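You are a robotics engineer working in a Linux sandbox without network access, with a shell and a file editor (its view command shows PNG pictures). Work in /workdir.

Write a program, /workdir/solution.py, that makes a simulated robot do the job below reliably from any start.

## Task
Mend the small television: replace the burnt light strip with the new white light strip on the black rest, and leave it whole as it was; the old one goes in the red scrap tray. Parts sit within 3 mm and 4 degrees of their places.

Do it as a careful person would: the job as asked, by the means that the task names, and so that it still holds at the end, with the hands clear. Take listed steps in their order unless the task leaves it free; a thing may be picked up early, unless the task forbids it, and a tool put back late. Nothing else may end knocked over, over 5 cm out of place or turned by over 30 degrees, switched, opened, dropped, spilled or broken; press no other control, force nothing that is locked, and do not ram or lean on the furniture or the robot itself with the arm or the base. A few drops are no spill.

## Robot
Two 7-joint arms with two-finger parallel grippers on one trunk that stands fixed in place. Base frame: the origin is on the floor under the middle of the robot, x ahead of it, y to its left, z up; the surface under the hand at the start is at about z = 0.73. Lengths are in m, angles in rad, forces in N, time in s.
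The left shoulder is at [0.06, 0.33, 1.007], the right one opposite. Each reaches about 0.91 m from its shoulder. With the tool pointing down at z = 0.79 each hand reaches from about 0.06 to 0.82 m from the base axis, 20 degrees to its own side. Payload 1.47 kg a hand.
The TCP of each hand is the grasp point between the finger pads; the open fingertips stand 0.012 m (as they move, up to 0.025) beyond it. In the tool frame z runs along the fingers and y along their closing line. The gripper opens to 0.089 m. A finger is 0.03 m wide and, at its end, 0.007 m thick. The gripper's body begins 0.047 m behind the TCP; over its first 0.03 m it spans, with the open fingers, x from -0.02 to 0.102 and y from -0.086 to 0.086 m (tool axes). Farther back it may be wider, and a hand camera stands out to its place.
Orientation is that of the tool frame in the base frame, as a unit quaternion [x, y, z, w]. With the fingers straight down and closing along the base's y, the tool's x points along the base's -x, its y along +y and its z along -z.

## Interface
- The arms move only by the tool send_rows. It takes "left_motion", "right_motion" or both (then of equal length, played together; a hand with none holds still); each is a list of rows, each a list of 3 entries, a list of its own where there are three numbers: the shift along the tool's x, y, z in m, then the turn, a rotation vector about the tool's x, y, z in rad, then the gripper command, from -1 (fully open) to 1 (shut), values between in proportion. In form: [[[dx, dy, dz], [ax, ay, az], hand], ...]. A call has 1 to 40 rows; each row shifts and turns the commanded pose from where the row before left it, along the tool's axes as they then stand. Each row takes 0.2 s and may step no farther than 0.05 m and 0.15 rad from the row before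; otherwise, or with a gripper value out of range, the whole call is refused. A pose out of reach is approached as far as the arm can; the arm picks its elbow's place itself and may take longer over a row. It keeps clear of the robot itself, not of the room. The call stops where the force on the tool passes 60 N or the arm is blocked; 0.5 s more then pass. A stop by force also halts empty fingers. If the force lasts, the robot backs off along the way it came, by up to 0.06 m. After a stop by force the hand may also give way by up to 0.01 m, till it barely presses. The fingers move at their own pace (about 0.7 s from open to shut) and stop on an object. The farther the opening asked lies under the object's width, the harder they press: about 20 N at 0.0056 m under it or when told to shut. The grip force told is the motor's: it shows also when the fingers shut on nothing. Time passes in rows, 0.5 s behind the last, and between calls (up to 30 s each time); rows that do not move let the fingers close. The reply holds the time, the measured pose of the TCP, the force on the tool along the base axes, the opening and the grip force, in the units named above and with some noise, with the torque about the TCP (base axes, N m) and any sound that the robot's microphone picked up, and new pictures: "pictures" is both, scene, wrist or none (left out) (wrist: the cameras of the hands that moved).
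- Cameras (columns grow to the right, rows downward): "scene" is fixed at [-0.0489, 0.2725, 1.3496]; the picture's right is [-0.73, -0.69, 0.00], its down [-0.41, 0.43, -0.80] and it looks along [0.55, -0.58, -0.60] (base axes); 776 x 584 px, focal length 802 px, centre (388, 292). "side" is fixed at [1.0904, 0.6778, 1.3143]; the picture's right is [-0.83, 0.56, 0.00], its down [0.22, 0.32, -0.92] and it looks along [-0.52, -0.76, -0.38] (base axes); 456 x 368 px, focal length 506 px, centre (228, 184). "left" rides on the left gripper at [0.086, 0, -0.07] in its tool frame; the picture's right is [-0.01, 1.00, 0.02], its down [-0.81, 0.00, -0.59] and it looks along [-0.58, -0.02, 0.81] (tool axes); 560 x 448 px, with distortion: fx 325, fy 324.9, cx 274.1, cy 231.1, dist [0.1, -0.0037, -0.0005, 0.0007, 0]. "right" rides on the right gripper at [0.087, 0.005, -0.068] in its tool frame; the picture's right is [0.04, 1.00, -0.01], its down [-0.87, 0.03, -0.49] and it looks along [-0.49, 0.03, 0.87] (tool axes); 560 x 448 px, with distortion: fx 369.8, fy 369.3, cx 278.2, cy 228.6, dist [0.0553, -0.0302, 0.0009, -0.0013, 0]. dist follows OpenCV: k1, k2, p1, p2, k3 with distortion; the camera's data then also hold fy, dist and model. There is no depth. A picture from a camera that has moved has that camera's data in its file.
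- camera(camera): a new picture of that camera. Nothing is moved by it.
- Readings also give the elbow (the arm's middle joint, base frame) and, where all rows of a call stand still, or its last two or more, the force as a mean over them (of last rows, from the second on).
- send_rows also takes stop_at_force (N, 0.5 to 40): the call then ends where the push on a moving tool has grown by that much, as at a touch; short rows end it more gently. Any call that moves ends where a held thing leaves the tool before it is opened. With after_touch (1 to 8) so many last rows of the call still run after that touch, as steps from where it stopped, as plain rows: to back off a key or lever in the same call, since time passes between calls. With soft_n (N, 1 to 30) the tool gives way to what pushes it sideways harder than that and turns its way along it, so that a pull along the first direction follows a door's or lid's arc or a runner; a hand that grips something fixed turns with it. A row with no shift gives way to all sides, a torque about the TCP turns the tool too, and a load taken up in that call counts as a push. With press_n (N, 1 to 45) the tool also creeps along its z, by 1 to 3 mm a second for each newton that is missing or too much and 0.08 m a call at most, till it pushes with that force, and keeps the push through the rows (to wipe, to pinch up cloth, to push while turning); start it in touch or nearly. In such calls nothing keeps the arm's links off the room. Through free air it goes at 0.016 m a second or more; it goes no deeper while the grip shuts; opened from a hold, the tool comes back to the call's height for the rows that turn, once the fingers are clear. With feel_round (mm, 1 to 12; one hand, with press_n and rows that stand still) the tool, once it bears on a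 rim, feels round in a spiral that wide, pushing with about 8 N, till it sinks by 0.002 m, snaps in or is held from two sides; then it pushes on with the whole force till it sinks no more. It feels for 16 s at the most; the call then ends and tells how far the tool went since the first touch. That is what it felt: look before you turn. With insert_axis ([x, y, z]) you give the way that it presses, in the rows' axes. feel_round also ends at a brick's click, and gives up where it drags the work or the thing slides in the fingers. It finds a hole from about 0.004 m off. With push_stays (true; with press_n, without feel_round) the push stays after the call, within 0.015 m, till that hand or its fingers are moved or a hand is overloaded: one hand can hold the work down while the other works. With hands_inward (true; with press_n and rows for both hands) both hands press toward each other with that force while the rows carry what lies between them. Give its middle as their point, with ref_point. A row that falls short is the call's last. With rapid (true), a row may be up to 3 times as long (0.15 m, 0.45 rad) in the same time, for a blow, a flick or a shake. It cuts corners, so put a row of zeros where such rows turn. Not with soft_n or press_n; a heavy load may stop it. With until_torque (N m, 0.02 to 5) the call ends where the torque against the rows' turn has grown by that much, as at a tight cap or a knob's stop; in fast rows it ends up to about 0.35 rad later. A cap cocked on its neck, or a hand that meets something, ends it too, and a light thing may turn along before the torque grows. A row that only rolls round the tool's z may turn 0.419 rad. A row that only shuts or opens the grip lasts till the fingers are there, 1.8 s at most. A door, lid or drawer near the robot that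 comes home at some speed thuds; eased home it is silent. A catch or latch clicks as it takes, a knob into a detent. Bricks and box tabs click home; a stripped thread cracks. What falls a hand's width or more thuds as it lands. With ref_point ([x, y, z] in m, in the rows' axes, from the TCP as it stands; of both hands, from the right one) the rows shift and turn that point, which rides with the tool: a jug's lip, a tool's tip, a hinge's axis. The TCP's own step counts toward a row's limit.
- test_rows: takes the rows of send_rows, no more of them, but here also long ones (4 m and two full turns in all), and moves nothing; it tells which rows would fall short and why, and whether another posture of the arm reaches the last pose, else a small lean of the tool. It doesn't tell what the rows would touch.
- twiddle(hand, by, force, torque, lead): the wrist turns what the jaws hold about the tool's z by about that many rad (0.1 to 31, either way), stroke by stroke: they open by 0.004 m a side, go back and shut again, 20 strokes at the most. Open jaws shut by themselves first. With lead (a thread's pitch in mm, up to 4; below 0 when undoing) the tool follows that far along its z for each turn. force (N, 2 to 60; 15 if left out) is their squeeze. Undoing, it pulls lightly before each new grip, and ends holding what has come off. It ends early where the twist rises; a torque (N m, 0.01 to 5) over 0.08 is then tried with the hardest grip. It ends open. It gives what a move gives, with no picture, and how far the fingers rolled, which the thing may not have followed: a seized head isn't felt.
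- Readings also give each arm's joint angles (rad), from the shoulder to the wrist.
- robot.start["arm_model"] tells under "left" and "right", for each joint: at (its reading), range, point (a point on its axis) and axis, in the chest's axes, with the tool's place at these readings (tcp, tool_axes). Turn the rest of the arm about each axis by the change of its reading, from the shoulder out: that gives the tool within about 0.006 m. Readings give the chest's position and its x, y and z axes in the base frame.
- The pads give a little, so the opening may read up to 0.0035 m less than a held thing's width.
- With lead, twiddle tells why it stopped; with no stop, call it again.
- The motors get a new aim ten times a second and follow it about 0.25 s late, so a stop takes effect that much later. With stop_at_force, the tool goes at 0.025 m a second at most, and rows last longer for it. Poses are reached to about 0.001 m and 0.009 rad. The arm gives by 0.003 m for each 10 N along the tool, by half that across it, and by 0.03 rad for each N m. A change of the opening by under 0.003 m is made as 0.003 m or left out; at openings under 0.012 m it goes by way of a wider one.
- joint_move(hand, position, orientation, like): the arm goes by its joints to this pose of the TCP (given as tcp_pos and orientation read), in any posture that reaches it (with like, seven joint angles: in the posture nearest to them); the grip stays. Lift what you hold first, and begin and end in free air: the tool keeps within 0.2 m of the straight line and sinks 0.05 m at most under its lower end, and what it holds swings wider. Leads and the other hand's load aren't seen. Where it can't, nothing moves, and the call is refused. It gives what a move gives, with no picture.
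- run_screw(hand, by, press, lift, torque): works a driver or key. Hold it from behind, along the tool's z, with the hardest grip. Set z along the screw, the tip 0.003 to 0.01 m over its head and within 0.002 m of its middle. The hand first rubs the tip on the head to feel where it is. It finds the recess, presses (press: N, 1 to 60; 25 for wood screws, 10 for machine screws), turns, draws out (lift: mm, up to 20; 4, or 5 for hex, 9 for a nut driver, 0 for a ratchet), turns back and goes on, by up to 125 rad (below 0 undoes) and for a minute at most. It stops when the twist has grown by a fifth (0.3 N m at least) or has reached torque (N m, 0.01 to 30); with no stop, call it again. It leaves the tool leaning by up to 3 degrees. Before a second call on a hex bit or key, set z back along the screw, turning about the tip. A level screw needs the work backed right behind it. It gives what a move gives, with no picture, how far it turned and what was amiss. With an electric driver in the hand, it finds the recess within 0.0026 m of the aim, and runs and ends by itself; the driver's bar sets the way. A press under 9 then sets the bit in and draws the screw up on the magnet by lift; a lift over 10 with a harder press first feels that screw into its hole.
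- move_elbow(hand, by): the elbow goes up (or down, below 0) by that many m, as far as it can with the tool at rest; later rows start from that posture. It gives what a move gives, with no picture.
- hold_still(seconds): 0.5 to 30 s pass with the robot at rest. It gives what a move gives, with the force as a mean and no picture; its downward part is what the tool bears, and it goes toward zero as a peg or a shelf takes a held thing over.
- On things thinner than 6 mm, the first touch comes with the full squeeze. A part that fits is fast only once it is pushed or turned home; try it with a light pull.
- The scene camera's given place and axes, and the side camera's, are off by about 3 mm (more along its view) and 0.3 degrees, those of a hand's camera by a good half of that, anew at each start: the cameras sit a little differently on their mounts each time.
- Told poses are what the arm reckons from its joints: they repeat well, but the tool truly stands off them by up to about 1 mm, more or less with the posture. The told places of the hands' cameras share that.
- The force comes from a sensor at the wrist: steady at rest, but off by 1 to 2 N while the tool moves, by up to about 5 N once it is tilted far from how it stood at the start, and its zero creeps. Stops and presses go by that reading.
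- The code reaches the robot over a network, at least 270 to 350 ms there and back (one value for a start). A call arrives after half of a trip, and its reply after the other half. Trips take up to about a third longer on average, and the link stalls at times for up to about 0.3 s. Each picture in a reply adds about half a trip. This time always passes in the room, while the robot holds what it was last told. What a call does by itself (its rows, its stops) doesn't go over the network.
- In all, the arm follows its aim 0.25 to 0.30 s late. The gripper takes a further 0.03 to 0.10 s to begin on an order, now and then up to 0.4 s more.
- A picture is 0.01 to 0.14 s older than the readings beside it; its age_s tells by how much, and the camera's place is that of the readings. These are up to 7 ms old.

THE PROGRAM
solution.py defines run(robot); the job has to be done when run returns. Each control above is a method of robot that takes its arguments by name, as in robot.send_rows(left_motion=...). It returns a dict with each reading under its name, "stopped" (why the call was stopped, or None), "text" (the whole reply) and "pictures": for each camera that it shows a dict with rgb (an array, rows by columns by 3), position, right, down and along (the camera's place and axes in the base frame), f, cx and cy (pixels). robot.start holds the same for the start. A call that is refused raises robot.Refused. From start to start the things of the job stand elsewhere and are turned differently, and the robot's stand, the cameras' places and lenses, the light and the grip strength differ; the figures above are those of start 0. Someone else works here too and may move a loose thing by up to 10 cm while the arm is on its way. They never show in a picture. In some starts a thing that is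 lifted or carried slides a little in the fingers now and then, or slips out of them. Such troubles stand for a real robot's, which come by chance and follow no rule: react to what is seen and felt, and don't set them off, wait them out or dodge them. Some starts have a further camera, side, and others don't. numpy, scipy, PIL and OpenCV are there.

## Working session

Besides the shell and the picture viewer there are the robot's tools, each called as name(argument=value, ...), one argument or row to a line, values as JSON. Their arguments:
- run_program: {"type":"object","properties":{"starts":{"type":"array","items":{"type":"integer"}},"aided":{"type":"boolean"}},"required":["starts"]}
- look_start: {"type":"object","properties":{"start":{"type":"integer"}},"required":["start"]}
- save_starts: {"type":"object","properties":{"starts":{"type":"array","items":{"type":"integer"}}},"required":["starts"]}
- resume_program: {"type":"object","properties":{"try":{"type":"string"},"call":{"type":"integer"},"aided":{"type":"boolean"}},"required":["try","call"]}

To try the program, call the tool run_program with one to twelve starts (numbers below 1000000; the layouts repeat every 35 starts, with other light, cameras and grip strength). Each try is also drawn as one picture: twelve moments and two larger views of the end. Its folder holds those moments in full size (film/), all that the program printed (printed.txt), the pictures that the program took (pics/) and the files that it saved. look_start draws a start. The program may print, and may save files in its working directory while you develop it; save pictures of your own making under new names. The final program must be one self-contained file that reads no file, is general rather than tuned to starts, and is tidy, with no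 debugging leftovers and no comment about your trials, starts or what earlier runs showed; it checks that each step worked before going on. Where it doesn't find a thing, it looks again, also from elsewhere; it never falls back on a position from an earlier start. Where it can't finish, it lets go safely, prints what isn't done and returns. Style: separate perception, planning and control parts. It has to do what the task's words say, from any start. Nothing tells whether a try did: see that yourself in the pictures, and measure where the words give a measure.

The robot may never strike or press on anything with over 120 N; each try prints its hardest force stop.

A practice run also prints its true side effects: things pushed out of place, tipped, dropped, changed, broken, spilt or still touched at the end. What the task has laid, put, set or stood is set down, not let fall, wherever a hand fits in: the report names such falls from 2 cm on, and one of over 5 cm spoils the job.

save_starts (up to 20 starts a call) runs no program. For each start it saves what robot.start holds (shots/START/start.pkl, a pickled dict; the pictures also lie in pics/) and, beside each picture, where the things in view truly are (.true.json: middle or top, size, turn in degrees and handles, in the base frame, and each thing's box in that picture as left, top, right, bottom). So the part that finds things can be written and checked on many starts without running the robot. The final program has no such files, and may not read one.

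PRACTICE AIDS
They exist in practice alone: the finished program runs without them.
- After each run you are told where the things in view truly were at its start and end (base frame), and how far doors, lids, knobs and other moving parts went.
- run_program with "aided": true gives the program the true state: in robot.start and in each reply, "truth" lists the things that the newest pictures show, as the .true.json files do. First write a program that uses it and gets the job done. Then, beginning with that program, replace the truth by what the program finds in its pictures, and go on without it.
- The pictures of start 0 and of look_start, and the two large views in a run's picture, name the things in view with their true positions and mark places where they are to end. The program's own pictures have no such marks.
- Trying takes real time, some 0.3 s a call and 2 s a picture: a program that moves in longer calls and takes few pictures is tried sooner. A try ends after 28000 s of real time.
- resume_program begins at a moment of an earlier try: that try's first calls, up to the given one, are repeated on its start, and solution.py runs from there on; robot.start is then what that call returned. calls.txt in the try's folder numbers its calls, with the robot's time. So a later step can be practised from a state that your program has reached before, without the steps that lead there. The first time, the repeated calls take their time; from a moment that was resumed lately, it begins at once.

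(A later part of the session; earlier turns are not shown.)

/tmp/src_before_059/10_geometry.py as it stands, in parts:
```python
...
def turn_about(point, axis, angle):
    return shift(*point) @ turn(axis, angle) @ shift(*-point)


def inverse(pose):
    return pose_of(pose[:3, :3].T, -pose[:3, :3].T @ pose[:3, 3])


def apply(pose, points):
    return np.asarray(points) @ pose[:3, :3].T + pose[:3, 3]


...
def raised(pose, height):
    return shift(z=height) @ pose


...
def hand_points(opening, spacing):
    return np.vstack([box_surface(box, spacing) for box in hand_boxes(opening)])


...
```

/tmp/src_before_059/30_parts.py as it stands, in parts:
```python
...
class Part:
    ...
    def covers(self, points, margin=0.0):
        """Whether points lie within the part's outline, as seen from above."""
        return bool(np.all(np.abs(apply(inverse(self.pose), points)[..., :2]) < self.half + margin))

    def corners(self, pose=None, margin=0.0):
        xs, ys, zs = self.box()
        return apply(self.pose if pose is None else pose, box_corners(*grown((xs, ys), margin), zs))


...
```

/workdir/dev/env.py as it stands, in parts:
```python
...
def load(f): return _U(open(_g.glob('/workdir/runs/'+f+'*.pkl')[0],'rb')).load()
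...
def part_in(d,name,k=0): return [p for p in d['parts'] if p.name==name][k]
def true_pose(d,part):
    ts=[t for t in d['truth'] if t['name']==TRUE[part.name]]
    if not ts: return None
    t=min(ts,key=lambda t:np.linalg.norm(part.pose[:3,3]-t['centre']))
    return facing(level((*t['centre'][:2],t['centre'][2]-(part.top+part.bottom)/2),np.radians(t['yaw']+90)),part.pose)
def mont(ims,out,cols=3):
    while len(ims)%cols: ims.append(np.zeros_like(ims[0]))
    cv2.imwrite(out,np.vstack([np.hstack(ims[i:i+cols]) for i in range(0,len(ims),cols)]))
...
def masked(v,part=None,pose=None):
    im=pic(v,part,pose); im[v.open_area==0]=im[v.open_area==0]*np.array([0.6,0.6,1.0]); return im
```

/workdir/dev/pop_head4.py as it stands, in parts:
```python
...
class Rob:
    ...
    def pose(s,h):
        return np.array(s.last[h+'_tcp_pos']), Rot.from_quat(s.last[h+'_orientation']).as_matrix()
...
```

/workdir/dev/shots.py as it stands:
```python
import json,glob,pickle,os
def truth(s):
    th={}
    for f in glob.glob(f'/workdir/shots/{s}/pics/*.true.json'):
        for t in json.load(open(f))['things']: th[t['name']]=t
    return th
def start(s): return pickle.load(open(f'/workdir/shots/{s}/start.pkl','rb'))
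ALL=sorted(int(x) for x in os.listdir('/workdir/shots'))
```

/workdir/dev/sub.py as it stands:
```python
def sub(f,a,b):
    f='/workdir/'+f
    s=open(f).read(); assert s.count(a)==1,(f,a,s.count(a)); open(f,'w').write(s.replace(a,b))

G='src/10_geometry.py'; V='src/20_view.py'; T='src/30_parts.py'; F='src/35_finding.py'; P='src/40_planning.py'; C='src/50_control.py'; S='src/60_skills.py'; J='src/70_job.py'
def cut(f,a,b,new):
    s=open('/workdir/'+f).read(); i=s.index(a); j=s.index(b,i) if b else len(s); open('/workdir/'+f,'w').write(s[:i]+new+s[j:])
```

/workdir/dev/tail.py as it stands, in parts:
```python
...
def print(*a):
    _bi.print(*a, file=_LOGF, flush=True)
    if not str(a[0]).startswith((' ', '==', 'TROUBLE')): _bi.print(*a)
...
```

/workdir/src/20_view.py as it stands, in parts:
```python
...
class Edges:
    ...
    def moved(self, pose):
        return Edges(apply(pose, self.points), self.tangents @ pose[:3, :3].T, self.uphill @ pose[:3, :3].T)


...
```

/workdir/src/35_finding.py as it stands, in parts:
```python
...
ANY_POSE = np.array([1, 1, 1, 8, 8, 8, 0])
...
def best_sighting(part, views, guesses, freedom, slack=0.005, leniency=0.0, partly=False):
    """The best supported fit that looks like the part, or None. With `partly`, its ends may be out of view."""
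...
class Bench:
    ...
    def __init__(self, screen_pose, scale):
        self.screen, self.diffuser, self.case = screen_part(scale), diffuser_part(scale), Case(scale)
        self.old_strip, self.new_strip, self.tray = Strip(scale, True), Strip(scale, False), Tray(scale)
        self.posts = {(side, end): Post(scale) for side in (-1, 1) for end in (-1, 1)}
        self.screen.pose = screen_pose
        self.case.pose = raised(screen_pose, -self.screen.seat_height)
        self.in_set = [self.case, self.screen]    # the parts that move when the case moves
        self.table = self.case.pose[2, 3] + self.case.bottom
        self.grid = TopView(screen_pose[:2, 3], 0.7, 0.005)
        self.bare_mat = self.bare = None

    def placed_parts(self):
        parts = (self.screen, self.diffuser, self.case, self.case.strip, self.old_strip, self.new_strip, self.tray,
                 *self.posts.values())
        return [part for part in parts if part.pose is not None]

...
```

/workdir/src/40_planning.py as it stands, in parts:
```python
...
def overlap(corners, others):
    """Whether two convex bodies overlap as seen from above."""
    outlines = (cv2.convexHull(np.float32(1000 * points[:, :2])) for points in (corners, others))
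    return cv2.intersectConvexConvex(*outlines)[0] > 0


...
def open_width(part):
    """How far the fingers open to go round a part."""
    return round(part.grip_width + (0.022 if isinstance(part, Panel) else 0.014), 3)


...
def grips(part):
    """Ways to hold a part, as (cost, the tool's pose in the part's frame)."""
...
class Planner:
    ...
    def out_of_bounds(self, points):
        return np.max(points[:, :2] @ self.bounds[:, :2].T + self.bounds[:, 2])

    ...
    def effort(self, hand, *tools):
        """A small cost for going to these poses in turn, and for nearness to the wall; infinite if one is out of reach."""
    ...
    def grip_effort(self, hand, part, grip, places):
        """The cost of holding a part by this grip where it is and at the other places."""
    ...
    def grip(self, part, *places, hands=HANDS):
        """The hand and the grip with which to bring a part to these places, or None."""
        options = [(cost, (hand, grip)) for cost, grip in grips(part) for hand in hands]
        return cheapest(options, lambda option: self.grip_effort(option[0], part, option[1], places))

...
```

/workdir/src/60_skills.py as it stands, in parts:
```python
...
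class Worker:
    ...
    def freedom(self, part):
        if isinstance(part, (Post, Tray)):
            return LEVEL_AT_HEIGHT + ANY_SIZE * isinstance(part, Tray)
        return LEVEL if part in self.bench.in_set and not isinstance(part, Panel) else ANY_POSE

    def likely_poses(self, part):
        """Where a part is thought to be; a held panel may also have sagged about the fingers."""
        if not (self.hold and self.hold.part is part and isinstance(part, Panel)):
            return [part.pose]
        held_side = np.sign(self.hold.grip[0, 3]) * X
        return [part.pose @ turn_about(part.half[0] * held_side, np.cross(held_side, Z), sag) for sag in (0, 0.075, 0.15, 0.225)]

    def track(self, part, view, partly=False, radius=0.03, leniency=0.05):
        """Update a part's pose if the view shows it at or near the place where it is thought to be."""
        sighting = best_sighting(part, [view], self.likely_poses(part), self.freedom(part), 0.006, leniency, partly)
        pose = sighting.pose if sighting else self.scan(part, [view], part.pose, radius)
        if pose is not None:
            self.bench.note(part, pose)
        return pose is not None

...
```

```bash
cd /workdir && sed -n '/== step 12/,$p' runs/066_start89/log.txt | head -120 | cut -c1-170
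```

```text
== step 12 put back the screen: call 196 t427 cpu 36
  197 send_ l1 t429 p[0.6073, 0.109, 0.8799] F[0.0, 0.2, -0.4] w0.0308 q3=0.09 q7=2.31 
  198 send_ l2 t431 p[0.6077, 0.1088, 0.8807] F[0.04, 0.04, -0.3] w0.0357 q3=0.09 q7=2.31 
  199 joint l t433 p[0.4852, 0.3922, 0.8805] F[0.2, 0.2, 0.1] w0.0357 q3=-0.10 q7=1.74 
  200 send_ l2 t434 p[0.4863, 0.3921, 0.8431] F[-0.1, 0.2, -0.2] w0.0357 q3=-0.10 q7=1.72 
  201 send_ r2 t436 p[0.663, -0.096, 1.0578] F[0.4, 0.3, -0.9] w0.0000 q3=-0.00 q7=1.68 
  202 look right
     saw diffuser [0.6816 0.1363 0.7882] [19.1  0.1 -0.1] size 1.0280 n230 1.00 moved [ 0.1  0.3 -0.2] ERR [ 0.6  3.3 -2.5] 0.1
  203 look left
     saw screen [0.5612 0.4188 0.7688] [18.  -0.8 -0.1] size 1.0280 n115 1.00 moved [0.1 2.9 2.2] ERR [ 0.   2.7 -0.1] -0.0
  204 send_ l2 t438 p[0.486, 0.3948, 0.8057] F[0.0, 0.1, 0.0] w0.0357 q3=-0.01 q7=1.72 
  205 send_ l17 t443 p[0.4862, 0.3947, 0.7816] F[-0.2, -0.1, 0.0] w0.0357 q3=-0.01 q7=1.71 
  206 send_ l2 t444 p[0.4863, 0.3948, 0.7818] F[-0.14, -0.07, 0.03] w0.0000 q3=-0.01 q7=1.71 
  207 send_ l2 t446 p[0.4863, 0.3948, 0.7819] F[-0.12, -0.07, 0.05] w0.0360 q3=-0.01 q7=1.71 
  208 send_ l3 t447 p[0.4856, 0.3949, 0.8416] F[-0.3, 0.0, -0.1] w0.0360 q3=-0.01 q7=1.72 
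  209 send_ l13 t451 p[0.5448, 0.4048, 1.0766] F[1.3, 0.4, 1.0] w0.0360 q3=-0.07 q7=0.34 
  210 look left
     saw screen [0.6199 0.4129 0.7662] [18.2 -0.  -0.3] size 1.0280 n178 1.00 moved [0. 0. 0.] ERR [-0.1 -0.1 -2.7] 0.2
  211 send_ l2 t456 p[0.5362, 0.3776, 1.0546] F[0.9, -0.1, 1.0] w0.0360 q3=-0.02 q7=0.42 
  212 look left
     saw screen [0.62   0.413  0.7665] [18.2  0.2 -0.2] size 1.0280 n178 1.00 moved [-0. -0. -0.] ERR [ 0.  -0.  -2.4] 0.2
TROUBLE put back the screen -> the screen isn't between the fingers
Couldn't put back the screen: the screen isn't between the fingers.
  213 send_ l6 t461 p[0.3505, 0.4058, 1.0764] F[0.4, 0.5, 0.4] w0.0360 q3=-0.15 q7=0.10 
  214 joint r t464 p[0.3502, -0.2537, 1.0759] F[0.1, 0.0, -0.3] w0.0000 q3=0.02 q7=1.56 
== step 12 put back the screen: call 214 t464 cpu 41
  215 joint l t467 p[0.545, 0.3882, 0.8801] F[0.0, 0.0, 0.1] w0.0360 q3=-0.05 q7=-1.38 
  216 send_ l2 t468 p[0.5451, 0.3878, 0.8433] F[-0.1, 0.0, 0.1] w0.0360 q3=-0.04 q7=-1.38 
  217 joint r t472 p[0.6228, -0.072, 1.273] F[0.1, 0.1, -0.5] w0.0000 q3=0.03 q7=-0.92 
  218 look right
     saw diffuser [0.6803 0.135  0.7875] [19.2  0.1  0. ] size 1.0280 n250 1.00 moved [-1.3 -1.3 -0.7] ERR [-0.7  2.  -3.2] 0.2
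  219 look left
     saw screen [0.6208 0.415  0.7675] [18.3 -0.1  0.3] size 1.0280 n82 1.00 moved [0.9 2.  1. ] ERR [ 0.8  2.1 -1.4] 0.3
  220 send_ l2 t475 p[0.5462, 0.3903, 0.8029] F[0.2, -0.1, 0.3] w0.0360 q3=-0.04 q7=-1.39 
  221 send_ l17 t479 p[0.5466, 0.3898, 0.7852] F[-0.9, -0.3, 1.3] w0.0357 q3=-0.04 q7=-1.39 ['touch']
  222 send_ l1 t480 p[0.5465, 0.3903, 0.7863] F[-0.2, 0.0, 0.0] w0.0360 q3=-0.04 q7=-1.39 
  223 send_ l2 t482 p[0.5466, 0.39, 0.7865] F[-0.6, 0.01, 0.66] w0.0140 q3=-0.04 q7=-1.39 
  224 send_ l17 t486 p[0.6051, 0.1094, 0.8599] F[-0.5, -0.3, -3.0] w0.0140 q3=0.13 q7=-0.81 
  225 look right
     saw screen [0.6791 0.1362 0.8402] [18.8 -0.7 -0.5] size 1.0280 n82 0.79 moved [-0.9  1.1 -2.3] ERR [-1.   2.  -1.7] -0.2
  226 send_ l3 t489 p[0.6064, 0.1069, 0.8424] F[0.2, -0.2, -2.6] w0.0140 q3=0.12 q7=-0.79 
  227 look right
     saw screen [0.682  0.1358 0.8217] [19.6 -3.3  1.3] size 1.0280 n110 0.87 moved [ 1.6  1.1 -2.2] ERR [ 1.   2.9 -4.2] 0.6
  228 send_ l1 t490 p[0.6036, 0.1065, 0.8376] F[0.3, -0.2, -2.7] w0.0140 q3=0.11 q7=-0.76 
  229 look right
     saw screen [0.681  0.1351 0.821 ] [19.5 -2.9  1.1] size 1.0280 n124 0.92 moved [ 0.5  0.2 -0.5] ERR [ 1.1  3.2 -3.9] 0.5
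  230 send_ l2 t492 p[0.6016, 0.1066, 0.8325] F[0.7, -0.2, -2.6] w0.0140 q3=0.10 q7=-0.73 
  231 send_ l19 t496 p[0.6018, 0.1066, 0.8211] F[0.1, 0.1, -1.7] w0.0140 q3=0.09 q7=-0.72 ['touch']
     short screen 10.0
  232 send_ l4 t497 p[0.6021, 0.1064, 0.8336] F[0.6, 0.1, -2.8] w0.0140 q3=0.10 q7=-0.73 
  233 send_ l1 t498 p[0.6031, 0.1077, 0.8362] F[-0.7, 0.2, -3.0] w0.0140 q3=0.10 q7=-0.73 
  234 look right
     saw screen [0.6807 0.1366 0.8236] [19.1  0.9 -0.4] size 1.0280 n100 0.98 moved [-1.   0.7 -0.6] ERR [ 1.   3.6 -4.3] 0.1
  235 send_ l1 t500 p[0.605, 0.1064, 0.8353] F[-0.2, 0.4, -2.7] w0.0140 q3=0.10 q7=-0.73 
  236 look right
     saw screen [0.6843 0.1362 0.8204] [19.5 -2.6  0.7] size 1.0280 n127 0.92 moved [ 2.   0.6 -1.2] ERR [ 1.6  4.2 -5.5] 0.5
  237 send_ l1 t502 p[0.6023, 0.1061, 0.8317] F[0.3, 0.0, -2.6] w0.0140 q3=0.09 q7=-0.71 
  238 send_ l19 t505 p[0.602, 0.1068, 0.8216] F[0.3, 0.1, -1.0] w0.0140 q3=0.08 q7=-0.69 ['touch']
     short screen 11.7
  239 send_ l3 t507 p[0.6021, 0.1063, 0.8325] F[0.5, 0.2, -2.8] w0.0140 q3=0.09 q7=-0.70 
  240 send_ l1 t508 p[0.5983, 0.1051, 0.8355] F[0.8, -0.1, -2.5] w0.0140 q3=0.09 q7=-0.70 
  241 look right
     saw screen [0.6795 0.1349 0.8228] [19.4 -2.9  1.1] size 1.0280 n129 0.90 moved [ 1.1  0.5 -1.6] ERR [ 1.7  4.9 -7.1] 1.4
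  242 send_ l1 t510 p[0.5967, 0.1055, 0.8297] F[0.6, 0.2, -2.6] w0.0140 q3=0.07 q7=-0.66 
  243 look right
     saw screen [0.6791 0.1348 0.8183] [19.1 -3.4  1. ] size 1.0280 n126 0.85 moved [ 0.5  0.2 -2.9] ERR [ 2.2  5.7 -9.5] 1.1
  244 send_ l1 t512 p[0.5953, 0.1052, 0.8263] F[0.6, 0.6, -2.4] w0.0140 q3=0.04 q7=-0.60 
  245 send_ l19 t514 p[0.595, 0.1049, 0.8243] F[0.5, 0.2, -1.2] w0.0140 q3=0.03 q7=-0.58 ['touch']
     short screen 19.1
  246 send_ l2 t515 p[0.5949, 0.1052, 0.8284] F[0.7, -0.1, -2.7] w0.0140 q3=0.03 q7=-0.59 
  247 send_ l1 t516 p[0.5969, 0.1081, 0.8314] F[0.5, 0.0, -2.1] w0.0140 q3=0.04 q7=-0.62 
  248 look right
     saw screen [0.6815 0.1394 0.8201] [19.  -3.7  0.6] size 1.0280 n101 0.73 moved [ 1.8  2.2 -4.8] ERR [  3.6   7.2 -14.8] 1.0
  249 send_ l1 t518 p[0.5946, 0.1058, 0.8281] F[0.6, 1.4, -2.8] w0.0140 q3=-0.02 q7=-0.51 
  250 look right
     saw screen [0.6764 0.1357 0.8234] [19.4  0.4  1.2] size 1.0280 n124 0.78 moved [-3.3 -1.5  0.8] ERR [  1.4   6.  -13.5] 1.4
  251 send_ l1 t520 p[0.5988, 0.1067, 0.8282] F[0.6, 0.0, 0.9] w0.0140 q3=0.00 q7=-0.54 
  252 send_ l20 t521 p[0.5968, 0.1067, 0.8268] F[-0.1, 0.0, 0.4] w0.0140 q3=-0.00 q7=-0.53 ['touch']
     short screen 22.6
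  253 send_ l2 t523 p[0.5979, 0.1069, 0.8307] F[1.1, -0.1, -2.1] w0.0140 q3=0.01 q7=-0.55 
  254 send_ l1 t524 p[0.5987, 0.1045, 0.8335] F[0.1, 1.5, -2.4] w0.0140 q3=0.01 q7=-0.54 
  255 look right
     saw screen [0.6807 0.1351 0.83  ] [19.9  0.1  1.3] size 1.0280 n131 0.85 moved [-0.   1.4  1.6] ERR [  1.6   6.4 -11.9] 1.9
  256 send_ l1 t526 p[0.5984, 0.1026, 0.8307] F[0.7, -0.8, -0.5] w0.0140 q3=0.02 q7=-0.56 
  257 look right
     saw screen [0.6808 0.1333 0.826 ] [19.3  0.3  0.9] size 1.0280 n129 0.83 moved [-0.1  0.8 -0.6] ERR [  1.8   6.6 -11.9] 2.3
  258 send_ l1 t528 p[0.5983, 0.1036, 0.8305] F[0.5, 1.0, 2.4] w0.0140 q3=0.02 q7=-0.56 
  259 send_ l22 t530 p[0.5982, 0.1027, 0.8256] F[0.0, 0.0, 0.4] w0.0140 q3=0.02 q7=-0.55 ['touch']
     short screen 21.7
  260 send_ l2 t531 p[0.5989, 0.1031, 0.8301] F[1.0, -0.1, -2.3] w0.0140 q3=0.04 q7=-0.58 
  261 send_ l1 t532 p[0.5991, 0.1065, 0.8338] F[1.2, -0.1, -2.2] w0.0140 q3=0.04 q7=-0.59 
  262 look right
     saw screen [0.6846 0.1367 0.8263] [19.3 -3.5  0.9] size 1.0280 n125 0.80 moved [ 3.  -0.6 -2.3] ERR [  2.7   6.6 -11.6] 2.3
  263 send_ l1 t534 p[0.596, 0.1082, 0.8273] F[0.9, 0.2, -0.4] w0.0143 q3=-0.04 q7=-0.49 
  264 look right
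     saw screen [0.6812 0.1369 0.8224] [19.1 -3.1  1.1] size 1.0280 n128 0.79 moved [-0.5 -1.  -3. ] ERR [ 1.4  6.9 -9.5] 2.1
  265 send_ l1 t536 p[0.5961, 0.108, 0.8272] F[0.3, -0.9, 3.7] w0.0143 q3=-0.14 q7=-0.37 
  266 send_ l23 t538 p[0.5957, 0.1082, 0.8251] F[-0.7, 1.1, 1.5] w0.0143 q3=-0.14 q7=-0.37 ['touch']
     short screen 26.4
  267 send_ l2 t539 p[0.5962, 0.1088, 0.8288] F[1.4, -0.1, -1.8] w0.0143 q3=-0.12 q7=-0.39 
  268 send_ l1 t540 p[0.5935, 0.1042, 0.832] F[1.2, 0.1, -2.0] w0.0143 q3=-0.13 q7=-0.38 
  269 look right
     saw screen [0.6802 0.1338 0.8281] [19.3 -3.7  1.3] size 1.0280 n127 0.77 moved [ 1.2  1.1 -4.1] ERR [  2.2   6.8 -11.8] 2.3
  270 send_ l1 t542 p[0.5921, 0.1027, 0.8282] F[0.9, -0.4, 0.0] w0.0143 q3=-0.30 q7=-0.19 
  271 look right
     saw screen [0.679  0.1333 0.8271] [19.4 -3.1  1.9] size 1.0280 n126 0.73 moved [-0.1  1.1 -2.8] ERR [  2.    7.5 -14.7] 2.4
  272 send_ l1 t544 p[0.5915, 0.1026, 0.8279] F[0.6, 1.4, 5.0] w0.0143 q3=-0.51 q7=-0.02 
  273 send_ l25 t546 p[0.5897, 0.1018, 0.8204] F[0.8, -0.3, 0.1] w0.0143 q3=-0.53 q7=-0.00 ['touch']
     short screen 25.6
  274 send_ l2 t548 p[0.5918, 0.1032, 0.8263] F[1.6, 0.0, -1.3] w0.0143 q3=-0.50 q7=-0.02 
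  275 send_ l1 t550 p[0.5962, 0.1035, 0.8293] F[1.7, 0.1, -0.9] w0.0143 q3=-0.47 q7=-0.05 
  276 look right
     MISSED screen [0.675  0.1312 0.8105] [ 19.9 -14.3   1.7] size 1.0280 n131 0.69 moved [ -8.   -2.5 -22.3] ERR [ -8.6   3.3 -35.9] 1.9
     saw screen [0.6776 0.1313 0.8404] [20.1  4.9  1.7] size 1.0280 n151 0.78 moved [-0.6 -0.6  2.3] ERR [-1.3  5.2 -6.5] 2.1
  277 send_ l1 t552 p[0.5994, 0.1057, 0.8272] F[0.5, -0.7, 1.9] w0.0143 q3=-0.13 q7=-0.27 
  278 look right
     saw screen [0.6791 0.1334 0.816 ] [20.3 -9.3  1.1] size 1.0280 n124 0.72 moved [ -3.1  -0.  -14.1] ERR [ -7.2   3.8 -20.7] 2.3
  279 send_ l2 t554 p[0.6023, 0.1085, 0.8253] F[2.1, 0.2, -1.0] w0.0143 q3=-0.79 q7=0.01 
  280 send_ l24 t556 p[0.6013, 0.1079, 0.8238] F[2.2, -0.1, -0.9] w0.0143 q3=-0.82 q7=0.01 ['touch']
     short screen 27.5
```

```bash
cd /workdir && sed -n 258,280p src/40_planning.py && cat > /tmp/a.py <<'E'
exec(open('/workdir/dev/env.py').read())
ims=[]
for f,nm in (('89/v225','screen'),('89/v227','screen'),('89/v236','screen'),('724/v279','screen'),('724/v288','screen'),('724/v290','screen')):
    d=load(f'066_start{f}')
    p=part_in(d,nm); v=d['view']
    ims.append(masked(v,p,true_pose(d,p)))
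mont(ims,'/tmp/m.png')
E
python /tmp/a.py; sed -n '/== step 12/,$p' runs/066_start710/log.txt | grep -v "send_\|look\|joint" | head -50 | cut -c1-170;  sed -n '/== step 11/,/== step 12/p' runs/066_start771/log.txt | grep -v "send_\|look\|joint" | head -50 | cut -c1-170
```

```text
    def crowding(self, hand, room):
        """A cost if the other arm has to leave this room; infinite if it has nowhere to go."""
        if gap_between(room, self.body(OTHER[hand])) > 2 * ARM_GAP:
            return 0.0
        return next((cost for least, cost in ((0.11, 0.05), (0.05, 0.3))
                     if any(gap > least for gap, _, _ in self.station_gaps(OTHER[hand], room))), np.inf)

    def has_room(self, tool, opening, margin, ignoring=()):
        """Whether a hand stays off the table, the parts, the walls and the leaflet that leans behind the set."""
        points = apply(tool, hand_points(round(opening, 3), 0.006 if margin < 0.005 else 0.015))
        case, heights = self.bench.case, points[:, 2] - self.bench.table
        behind = apply(inverse(case.pose), points)[:, 0] - case.half[0]
        if heights.min() < margin or np.any(behind > 0.7 * heights) or self.out_of_bounds(points) > 0.08:
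            return False
        for part in self.bench.placed_parts():
            if part not in ignoring:
                local = apply(inverse(part.pose), points[heights < 0.12 + margin])
                blocks = (grown(block, margin).T for block in part.blocks())
                if any(np.all((local > low) & (local < high), 1).any() for low, high in blocks):
                    return False
        return True

    def swing_room(self, hand, postures, opening, obstacle):
== step 12 put back the screen: call 190 t390 cpu 31
     saw diffuser [ 0.6614 -0.0441  0.7695] [-2.8  0.1 -0.2] size 1.0589 n259 1.00 moved [ 2.2 -0.8  1.8] ERR [ 2.4  1.9 -4.5] 0.2
     saw screen [0.6518 0.2822 0.7497] [-2.9 -1.   0.3] size 1.0589 n104 0.89 moved [1.7 1.3 2.6] ERR [ 0.5 -0.7 -2.6] 0.1
     saw screen [ 0.6623 -0.041   0.8246] [-2.9 -3.   0.4] size 1.0589 n118 0.90 moved [ 1.4  2.6 -1.2] ERR [ 2.5  2.1 -2.7] 0.1
     saw screen [ 0.6602 -0.0435  0.8086] [-3.   0.2 -0.5] size 1.0589 n125 0.89 moved [-0.9  0.5  1.1] ERR [ 2.3  1.4 -1.7] -0.0
     saw screen [ 0.6609 -0.0444  0.8048] [-2.9 -0.1 -0.1] size 1.0589 n125 0.91 moved [-0.3 -0.3  1.1] ERR [ 1.9  1.6 -1.5] 0.1
     short screen 10.6
     saw screen [ 0.6637 -0.044   0.8018] [-2.8 -3.9  0.6] size 1.0589 n119 0.89 moved [ 0.8  0.5 -4.9] ERR [ 2.6  1.2 -0.5] 0.2
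     saw screen [ 0.6623 -0.0439  0.8047] [-2.7  0.4 -0.4] size 1.0589 n131 0.93 moved [-1.2  0.   0.6] ERR [1.4 2.  0.4] 0.3
     short screen 9.8
     saw screen [ 0.6601 -0.0439  0.807 ] [-2.7  0.5 -0.1] size 1.0589 n134 0.91 moved [ 0.5  0.1 -0.3] ERR [ 1.2  2.  -0.3] 0.3
     saw screen [ 0.6595 -0.0439  0.8035] [-2.7  0.5 -0.1] size 1.0589 n130 0.91 moved [-0.1  0.2 -0.6] ERR [ 1.7  1.1 -0.8] 0.3
     short screen 15.7
     saw screen [ 0.6608 -0.0434  0.8079] [-3.1  0.5 -0. ] size 1.0589 n130 0.91 moved [-0.5 -0.7  0.7] ERR [ 0.9  1.6 -0.4] -0.1
     saw screen [ 0.664  -0.0425  0.8032] [-2.5 -2.5  0.6] size 1.0589 n125 0.90 moved [ 2.4 -0.3 -1.3] ERR [ 2.4  1.7 -1.1] 0.5
     short screen 10.6
     saw screen [ 0.6593 -0.0445  0.8079] [-2.7  1.2 -0.3] size 1.0589 n137 0.95 moved [-1.8  0.8  1.1] ERR [ 1.6  1.4 -0.4] 0.3
     saw screen [ 0.6608 -0.0463  0.8048] [-3.   0.8 -0.1] size 1.0589 n134 0.93 moved [-0.5 -0.3  0.2] ERR [ 1.   1.6 -0.6] -0.0
     short screen 9.4
     saw screen [ 0.6651 -0.0433  0.8058] [-2.4 -2.4  0.2] size 1.0589 n129 0.91 moved [ 1.6 -0.4 -1.2] ERR [ 2.4  1.8 -0.5] -0.4
     saw screen [ 0.6622 -0.0425  0.8049] [-3.1  1.4 -0.5] size 1.0589 n136 0.93 moved [-1.1 -0.1  0.4] ERR [ 1.6  1.3 -0.5] -0.1
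     short screen 9.6
     saw screen [ 0.6594 -0.045   0.8072] [-2.8  0.6  0.1] size 1.0589 n134 0.93 moved [-0.1  0.5  0.2] ERR [ 1.5  2.  -1.1] 0.2
     saw screen [ 0.6592 -0.0456  0.8042] [-2.7  0.6  0.5] size 1.0589 n129 0.91 moved [ 0.1  0.2 -0.5] ERR [ 1.4  1.5 -1.1] 0.3
     short screen 11.5
     saw screen [ 0.6627 -0.0466  0.8086] [-3.   0.9  0.2] size 1.0589 n127 0.91 moved [-0.4  0.2  1.1] ERR [ 1.9  1.5 -1.8] -0.0
     saw screen [ 0.6648 -0.0465  0.8044] [-2.6 -2.1  0.3] size 1.0589 n128 0.90 moved [ 1.4 -0.5 -0.2] ERR [ 2.2  1.6 -1.9] 0.4
     short screen 9.6
     saw screen [ 0.6577 -0.042   0.8082] [-2.6  1.2 -0.7] size 1.0589 n138 0.94 moved [-1.7  0.2  1.1] ERR [ 2.   1.8 -1.1] 0.4
     saw screen [ 0.6589 -0.0428  0.804 ] [-3.3  0.2 -0.2] size 1.0589 n134 0.91 moved [-0.  -0.5 -0. ] ERR [ 2.   2.1 -1.4] -0.3
     short screen 11.3
     saw screen [ 0.6615 -0.0435  0.8074] [-2.6  0.2  0.1] size 1.0589 n130 0.91 moved [0.2 0.2 0.3] ERR [ 1.6  1.5 -0.9] 0.4
     saw screen [ 0.6618 -0.0442  0.8039] [-2.7 -0.3  0.2] size 1.0589 n127 0.90 moved [-0.1 -0.3 -0.6] ERR [ 1.7  1.8 -1.4] 0.3
     short screen 8.2
     short screen 4.3
     saw screen [0.651  0.2817 0.7497] [-2.7 -0.7  0. ] size 1.0589 n122 0.88 moved [-0.8 -0.6 -1.2] ERR [ 0.8  0.7 -2.6] 0.3
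TROUBLE put back the screen -> the screen doesn't go into its seat
Couldn't put back the screen: the screen doesn't go into its seat.
== step 12 put back the screen: call 281 t528 cpu 35
     saw diffuser [ 0.6607 -0.0425  0.7705] [-2.6  0.1 -0.4] size 1.0589 n238 1.00 moved [-0.7  1.6  1. ] ERR [ 0.7  3.4 -3.5] 0.4
     saw screen [0.6519 0.2812 0.7511] [-2.7 -0.5 -0.3] size 1.0589 n130 1.00 moved [ 0.8 -0.5  1.4] ERR [ 1.7  0.1 -1.2] 0.3
     saw screen [ 0.6603 -0.038   0.8252] [-2.6  0.7 -0.2] size 1.0589 n155 0.83 moved [-0.8  4.1 -2.2] ERR [ 0.5  4.  -3.2] 0.4
     saw screen [ 0.6609 -0.0427  0.808 ] [-2.6 -0.1  0.1] size 1.0589 n171 0.91 moved [ 0.3  0.2 -0.6] ERR [ 0.9  3.3 -3.4] 0.4
     saw screen [ 0.6606 -0.0424  0.8056] [-2.6 -0.1  0.1] size 1.0589 n174 0.95 moved [ 0.1 -0.   0.6] ERR [ 0.5  3.6 -3.7] 0.4
     short screen 1.5
     saw screen [ 0.661  -0.0425  0.7829] [-2.5  0.1 -0.4] size 1.0589 n217 0.98 moved [ 0.4 -0.1 -0.7] ERR [ 1.   3.3 -3.5] -0.5
     saw screen [ 0.6615 -0.0425  0.7844] [-2.3  0.2 -0.1] size 1.0589 n144 1.00 moved [ 0.8 -0.   2.3] ERR [ 1.5  3.4 -2. ] -0.3
END call 325 t609 cpu 37
== step 11 put back the diffuser: call 172 t364 cpu 28
     saw case [ 0.6354 -0.2813  0.7748] [-8.7  0.   0. ] size 1.0456 n210 0.90 moved [-1.4  0.6 -0.8] ERR [-0.6  0.7 -0. ] 0.3
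     saw diffuser [0.6876 0.0445 0.7858] [-8.9 -0.1  0.5] size 1.0456 n96 1.00 moved [-0.1 -0.4  0.4] ERR [-0.4 -4.4  2.9] 0.1
     saw diffuser [ 0.6281 -0.2833  0.7986] [-10.7  -5.8  -5.4] size 1.0456 n128 0.78 moved [ -7.3  -1.9 -19.1] ERR [ -9.  -12.  -18.2] -1.7
     saw diffuser [ 0.6301 -0.2853  0.7962] [-7.9  3.5  0.4] size 1.0456 n161 0.83 moved [-5.2 -3.9 -3.7] ERR [-10.3 -15.4 -23.7] -1.9
     saw diffuser [ 0.6389 -0.2792  0.7983] [-8.6  0.1  0.2] size 1.0456 n152 0.78 moved [3.3 2.  1.6] ERR [ -9.1 -13.1 -21.6] -1.6
     short diffuser -6.3
     MISSED diffuser [ 0.6363 -0.2905  0.7656] [-7.8 -0.5 -2.5] size 1.0456 n118 0.53 moved [  0.9  -9.3 -15.5] ERR [ -9.8 -23.8 -27.3] -0.8
     saw diffuser [ 0.6455 -0.2652  0.7942] [-7.3  0.1  0.3] size 1.0456 n196 1.00 moved [0. 0. 0.] ERR [-0.4  1.9  1.3] -0.3
TROUBLE put back the diffuser -> the diffuser doesn't lie in its seat
Couldn't put back the diffuser: the diffuser doesn't lie in its seat.
== step 11 put back the diffuser: call 201 t421 cpu 30
     saw diffuser [ 0.6449 -0.2676  0.7927] [-7.4 -0.   0.1] size 1.0456 n267 1.00 moved [-0.6 -2.4 -1.6] ERR [-1.1 -0.6 -0.2] -0.4
     saw screen [0.6808 0.0502 0.7663] [-6.1  0.   0.3] size 1.0456 n287 1.00 moved [-6.5  5.4 -0.8] ERR [0.8 0.2 1.1] -0.1
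     saw diffuser [ 0.6455 -0.2697  0.795 ] [-7.4 -0.4 -0.1] size 1.0456 n96 1.00 moved [ 0.5 -2.1  2.4] ERR [-0.6 -2.7  2.2] -0.4
     short diffuser 0.7
     saw diffuser [0.6798 0.0498 0.7852] [-5.9 -0.2  0.3] size 1.0456 n97 1.00 moved [-1.  -0.3  1.4] ERR [-0.2 -2.1  2.3] 0.1
     saw case [ 0.6352 -0.28    0.7791] [-8.8  0.   0. ] size 1.0456 n200 0.92 moved [-0.2  1.3  4.2] ERR [-0.8  2.   4.2] 0.2
     saw diffuser [0.6808 0.0522 0.7848] [-5.9 -0.2 -0. ] size 1.0456 n105 1.00 moved [ 1.   2.3 -0.3] ERR [0.8 0.2 1.9] 0.1
     saw diffuser [ 0.6336 -0.2805  0.8224] [-9.   0.1 -0.2] size 1.0456 n116 1.00 moved [-1.3 -0.3  1.3] ERR [-0.4  0.4  2.5] 0.0
     saw diffuser [ 0.6365 -0.2807  0.8028] [-9.2 -3.  -1.3] size 1.0456 n117 1.00 moved [ 1.1 -0.3 -1.2] ERR [-0.   0.2  1.9] -0.2
     saw diffuser [ 0.6346 -0.2801  0.8012] [-8.6  0.7  0.4] size 1.0456 n120 1.00 moved [-0.7  0.   0.5] ERR [ 0.7 -0.   2.3] -0.6
     short diffuser 1.1
     saw diffuser [ 0.6344 -0.2806  0.7918] [-8.6 -0.2  0.5] size 1.0456 n116 1.00 moved [-0.7 -0.5 -0.9] ERR [-0.6  0.5  4.9] 0.4
== step 12 put back the screen: call 240 t498 cpu 34
```

View /tmp/m.png

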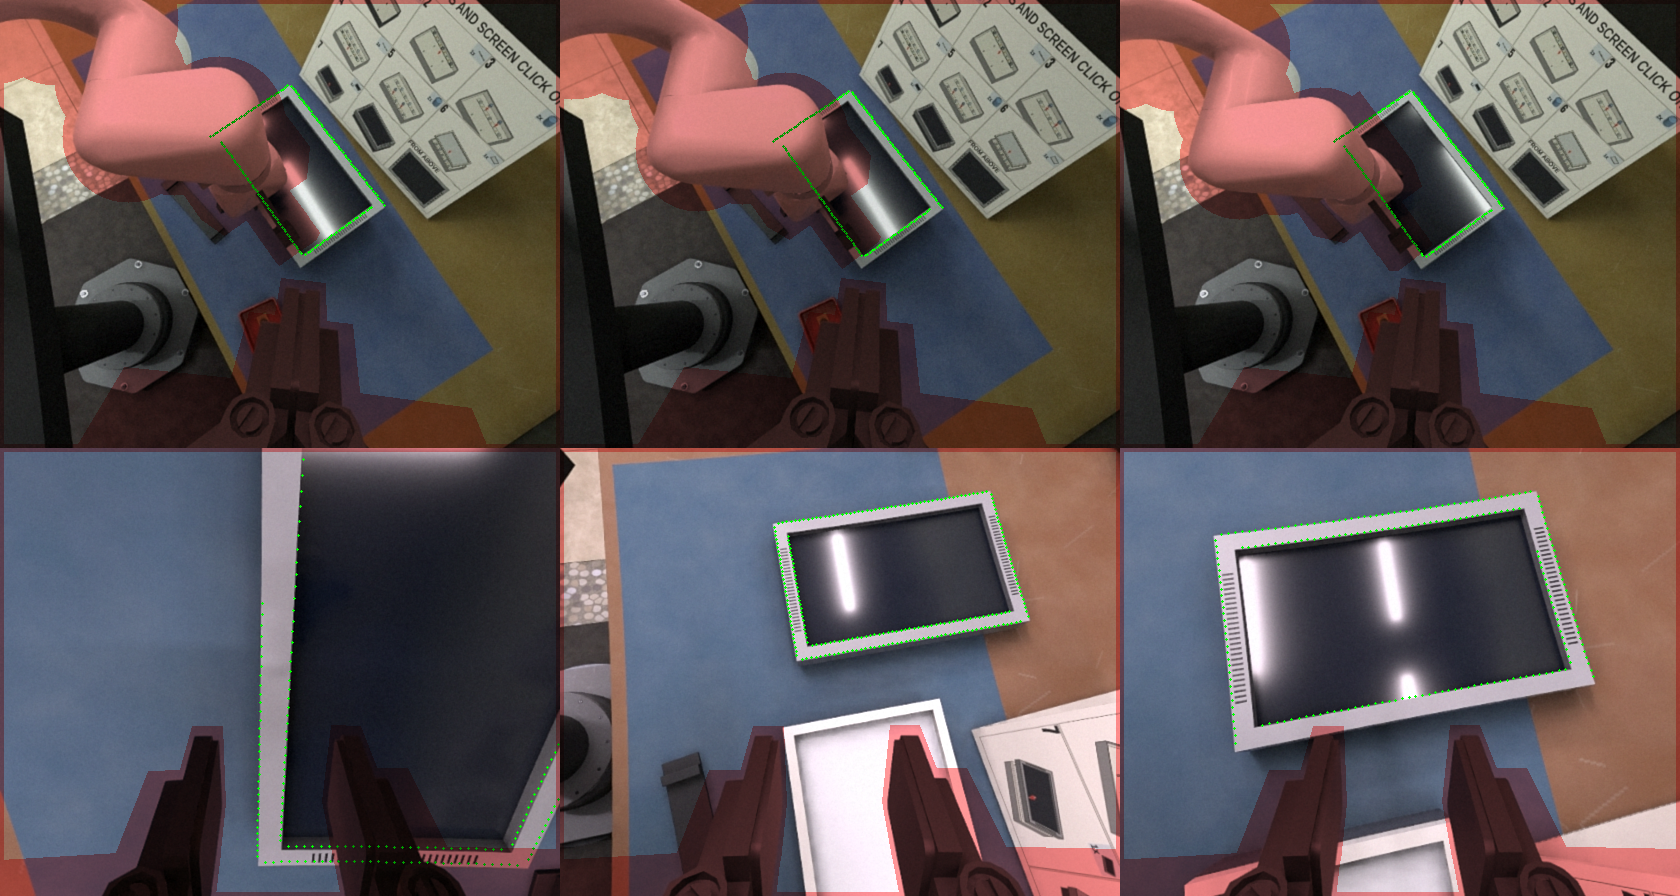

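```bash
cd /workdir && cat > /tmp/e.py <<'E'
exec(open('/workdir/dev/sub.py').read())
cut(S,"    def likely_poses","        pose = sighting.pose if",'''    def sagged_poses(self, part):
        """How a panel may hang if it is held and has sagged about the fingers."""
        if not (self.hold and self.hold.part is part and isinstance(part, Panel)):
            return []
        held_side = np.sign(self.hold.grip[0, 3]) * X
        return [part.pose @ turn_about(part.half[0] * held_side, np.cross(held_side, Z), sag) for sag in (0.075, 0.15, 0.225)]

    def track(self, part, view, partly=False, radius=0.03, leniency=0.05):
        """Update a part's pose if the view shows it at or near the place where it is thought to be."""
        sighting = (best_sighting(part, [view], [part.pose], self.freedom(part), 0.006, leniency, partly)
                    or best_sighting(part, [view], self.sagged_poses(part), ANY_POSE, 0.006, leniency=-0.15))
''')
E
python /tmp/e.py; ls runs/066_start724/state*; cat > /tmp/a.py <<'E'
exec(open('/workdir/dev/env.py').read())
r=load('066_start724/state12_292'); print(type(r), list(r)[:10] if isinstance(r,dict) else vars(r).keys())
E
python /tmp/a.py; cat dev/right.py | head -20
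```

```text
runs/066_start724/state10_199.pkl
runs/066_start724/state11_250.pkl
runs/066_start724/state12_272.pkl
runs/066_start724/state12_292.pkl
runs/066_start724/state1_12.pkl
runs/066_start724/state2_12.pkl
runs/066_start724/state3_58.pkl
runs/066_start724/state4_75.pkl
runs/066_start724/state5_78.pkl
runs/066_start724/state6_93.pkl
runs/066_start724/state7_107.pkl
runs/066_start724/state8_128.pkl
runs/066_start724/state9_147.pkl
<class '__main__.Repair'> dict_keys(['hands', 'planner', 'bench', 'hold', 'survey', 'latched', 'side', 'slides'])
exec(open('/workdir/dev/env.py').read())
import multiprocessing as mp
def one(f):
    w=load(f); b=w.bench; pl=w.planner; pl.forget_attempts(); case=b.case; post=b.posts[w.side,-1]; b.take_from_set(post)
    rng=np.random.default_rng(1); out=[]
    for k in range(24):
        yaw=rng.uniform(-np.pi,np.pi)
        x=[rng.uniform(-0.02,0.02),w.side*rng.uniform(0.056,0.069)][k%2]*case.scale; y=rng.uniform(-0.115,0.115)*case.scale
        post.pose=case.pose@level((x,y,-case.depth+post.half[0]),yaw)@turn(Y,np.pi/2)@shift(*-post.middle)
        loc=apply(inverse(case.pose)@post.pose,post.skin)
        over=np.maximum(np.abs(loc[:,:2]).max(0)-(case.half-case.rim),0)*np.sign([x,y])
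        post.pose=shift(*-case.pose[:3,:2]@over)@post.pose
        t=time.time(); r=''
        for step in range(3):
            c=pl.righting(post,case.pose@case.lane(-1))
            if c is None: r+='X'; break
            if tilt_of(c[2])<0.7: r+='s%.0f'%(10*tilt_of(c[2])); break
            r+='l'; post.pose=raised(c[2],-0.002)
        out.append((k%2,r,time.time()-t,round(1000*(x-over[0])),round(1000*y),round(np.degrees(yaw))))
    return f,w.side,out
```

```bash
cd /workdir && cat > /tmp/a.py <<'E'
exec(open('/workdir/dev/env.py').read())
w=load('066_start724/state12_292'); b=w.bench; pl=w.planner; s=b.screen
print(s.pose, b.case.pose)
place=raised(b.case.pose,s.seat_height)
for c,g in grips(s):
    if c>0.35: continue
    for h in ('left',):
        t=s.pose@g; op=open_width(s)
        pts=apply(t,hand_points(op,0.006)); hs=pts[:,2]-b.table
        behind=apply(inverse(b.case.pose),pts)[:,0]-b.case.half[0]
        print(round(c,2),h,t[:3,3],pl.effort(h,t),pl.effort(h,place@g),pl.effort(h,t,place@g),'oob',round(pl.out_of_bounds(pts),3),'behind',round((behind-0.7*hs).max(),3),pl.grip_effort(h,s,g,[place]))
E
python /tmp/a.py; cat dev/all.sh
```

```text
[[ 0.5447  0.8386 -0.004   0.6085]
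 [-0.8386  0.5447  0.001   0.455 ]
 [ 0.0031  0.0028  1.      0.7544]
 [ 0.      0.      0.      1.    ]] [[ 0.8383 -0.5451  0.      0.6954]
 [ 0.5451  0.8383 -0.      0.1852]
 [ 0.      0.      1.      0.7641]
 [ 0.      0.      0.      1.    ]]
0.0 left [0.568  0.5174 0.772 ] 0.054873946445920446 0.059893083092370944 0.1077637051516174 oob 0.016 behind 0.045 inf
0.0 left [0.568  0.5174 0.772 ] inf 0.08023488378341785 inf oob -0.038 behind -0.003 inf
0.3 left [0.649  0.3927 0.7724] 0.05742015932524616 0.06816793593194896 0.11394967874450007 oob 0.017 behind 0.044 inf
0.3 left [0.649  0.3927 0.7724] inf 0.09344069379435259 inf oob -0.037 behind -0.003 inf
cd /workdir; export OMP_NUM_THREADS=1
python dev/plan.py $(seq 0 17) > /tmp/p0.txt 2>&1 & python dev/plan.py $(seq 18 34) > /tmp/p1.txt 2>&1; wait; cat /tmp/p0.txt /tmp/p1.txt > /tmp/p.txt
```

```bash
cd /workdir && python - <<'E'
s=open('dev/moved.py').read()
s=s.replace("    if not hasattr(b,'home')","    if not hasattr(b.case.strip,'pose'): b.case.strip.pose=None\n    if not hasattr(b,'home')")
open('dev/moved.py','w').write(s)
E
OMP_NUM_THREADS=1 timeout 560 python dev/moved.py 12:screen 12:case 11:screen 7:tray 8:new 8:case 2>&1 | tail -12
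```

```text
12:screen states 32 n 166 bad 10 5 s [('start771', 11, [0.77, 0.07]), ('start771', 56, [0.73, 0.13]), ('start78', 11, [0.63, 0.42]), ('start58', 11, [0.8, 0.1]), ('start58', 56, [0.76, 0.15]), ('start724', 11, [0.65, 0.41]), ('start724', 56, [0.61, 0.46]), ('start30', 281, [0.75, -0.52]), ('start30', 326, [0.81, -0.48]), ('start732', 11, [0.84, -0.14])]
12:case states 32 n 130 bad 9 7 s [('start78', 236, [0.54, 0.04]), ('start15', 236, [0.66, 0.06]), ('start52', 11, [0.78, -0.09]), ('start52', 281, [0.71, -0.19]), ('start52', 326, [0.77, -0.15]), ('start58', 146, [0.62, -0.15]), ('start725', 191, [0.47, 0.11]), ('start28', 191, [0.37, 0.02]), ('start28', 236, [0.41, -0.04])]
11:screen states 32 n 168 bad 10 5 s [('start771', 11, [0.78, 0.06]), ('start771', 56, [0.74, 0.12]), ('start58', 11, [0.8, 0.1]), ('start58', 56, [0.76, 0.15]), ('start58', 101, [0.7, 0.17]), ('start724', 11, [0.65, 0.41]), ('start724', 56, [0.61, 0.46]), ('start30', 281, [0.75, -0.52]), ('start30', 326, [0.81, -0.48]), ('start732', 11, [0.84, -0.14])]
7:tray states 32 n 193 bad 2 94 s [('start28', 191, [0.19, -0.27]), ('start28', 236, [0.23, -0.32])]
8:new states 32 n 158 bad 0 18 s []
8:case states 32 n 113 bad 0 11 s []
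```

```bash
cd /workdir && cat > /tmp/e.py <<'E'
exec(open('/workdir/dev/sub.py').read())
sub(P,'''        case, heights = self.bench.case, points[:, 2] - self.bench.table
        behind = apply(inverse(case.pose), points)[:, 0] - case.half[0]
        if heights.min() < margin or np.any(behind > 0.7 * heights) or self.out_of_bounds(points) > 0.08:
            return False
''','''        heights = points[:, 2] - self.bench.table
        if heights.min() < margin or self.meets_leaflet(points) or self.out_of_bounds(points) > 0.08:
            return False
''')
sub(P,'''    def has_room(self, tool, opening, margin, ignoring=()):
        """Whether a hand stays off the table, the parts, the walls and the leaflet that leans behind the set."""
''','''    def meets_leaflet(self, points):
        """Whether points may touch the leaflet. It leans back behind wherever the set has stood, and not over a loose part."""
        bench = self.bench
        for place in (bench.first_place, bench.case.pose):
            points = points[apply(inverse(place), points)[:, 0] - bench.case.half[0] > 0.7 * (points[:, 2] - bench.table)]
        return len(points) > 0 and not any(part.covers(points, 0.07) for part in bench.placed_parts()
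                                           if not overlap(part.corners(), bench.case.corners()))

    def has_room(self, tool, opening, margin, ignoring=()):
        """Whether a hand stays off the table, the parts, the walls and the leaflet."""
''')
sub(F,"        self.case.pose = raised(screen_pose, -self.screen.seat_height)\n","        self.case.pose = self.first_place = raised(screen_pose, -self.screen.seat_height)\n")
E
python /tmp/e.py; sed -i "s/if not hasattr(b,'home'): b.home=/if not hasattr(b,'first_place'): b.first_place=/" dev/moved.py; OMP_NUM_THREADS=1 timeout 560 python dev/moved.py 12:screen 12:case 11:screen 11:case 5:case 2:case 2>&1 | tail -12
```

```text
The above exception was the direct cause of the following exception:

Traceback (most recent call last):
  File "/workdir/dev/moved.py", line 39, in <module>
    with mp.Pool(2) as P: R=P.map(one,[(step,what,f) for f in states(step)],1)
                            ~~~~~^^^^^^^^^^^^^^^^^^^^^^^^^^^^^^^^^^^^^^^^^^^^^
AttributeError: 'Panel' object has no attribute 'pose'
```

```bash
cd /workdir && sed -i 's/^def states(step):/Part.pose=None\n&/' dev/moved.py; OMP_NUM_THREADS=1 timeout 560 python dev/moved.py 12:screen 12:case 11:screen 11:case 5:case 2:case 2>&1 | tail -12
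```

```text
12:screen states 32 n 166 bad 6 5 s [('start771', 11, [0.77, 0.07]), ('start771', 56, [0.73, 0.13]), ('start58', 11, [0.8, 0.1]), ('start58', 56, [0.76, 0.15]), ('start30', 326, [0.81, -0.48]), ('start732', 11, [0.84, -0.14])]
12:case states 32 n 130 bad 4 7 s [('start52', 11, [0.78, -0.09]), ('start52', 281, [0.71, -0.19]), ('start52', 326, [0.77, -0.15]), ('start58', 146, [0.62, -0.15])]
11:screen states 32 n 168 bad 7 5 s [('start771', 11, [0.78, 0.06]), ('start771', 56, [0.74, 0.12]), ('start58', 11, [0.8, 0.1]), ('start58', 56, [0.76, 0.15]), ('start58', 101, [0.7, 0.17]), ('start30', 326, [0.81, -0.48]), ('start732', 11, [0.84, -0.14])]
11:case states 32 n 133 bad 3 9 s [('start52', 11, [0.78, -0.09]), ('start52', 281, [0.71, -0.19]), ('start52', 326, [0.77, -0.15])]
5:case states 32 n 113 bad 0 12 s []
2:case states 31 n 179 bad 6 92 s [('start775', 146, [0.5, 0.0]), ('start15', 236, [0.66, 0.06]), ('start732', 11, [0.69, -0.42]), ('start732', 281, [0.62, -0.53]), ('start732', 326, [0.67, -0.49]), ('start68', 236, [0.48, -0.08])]
```

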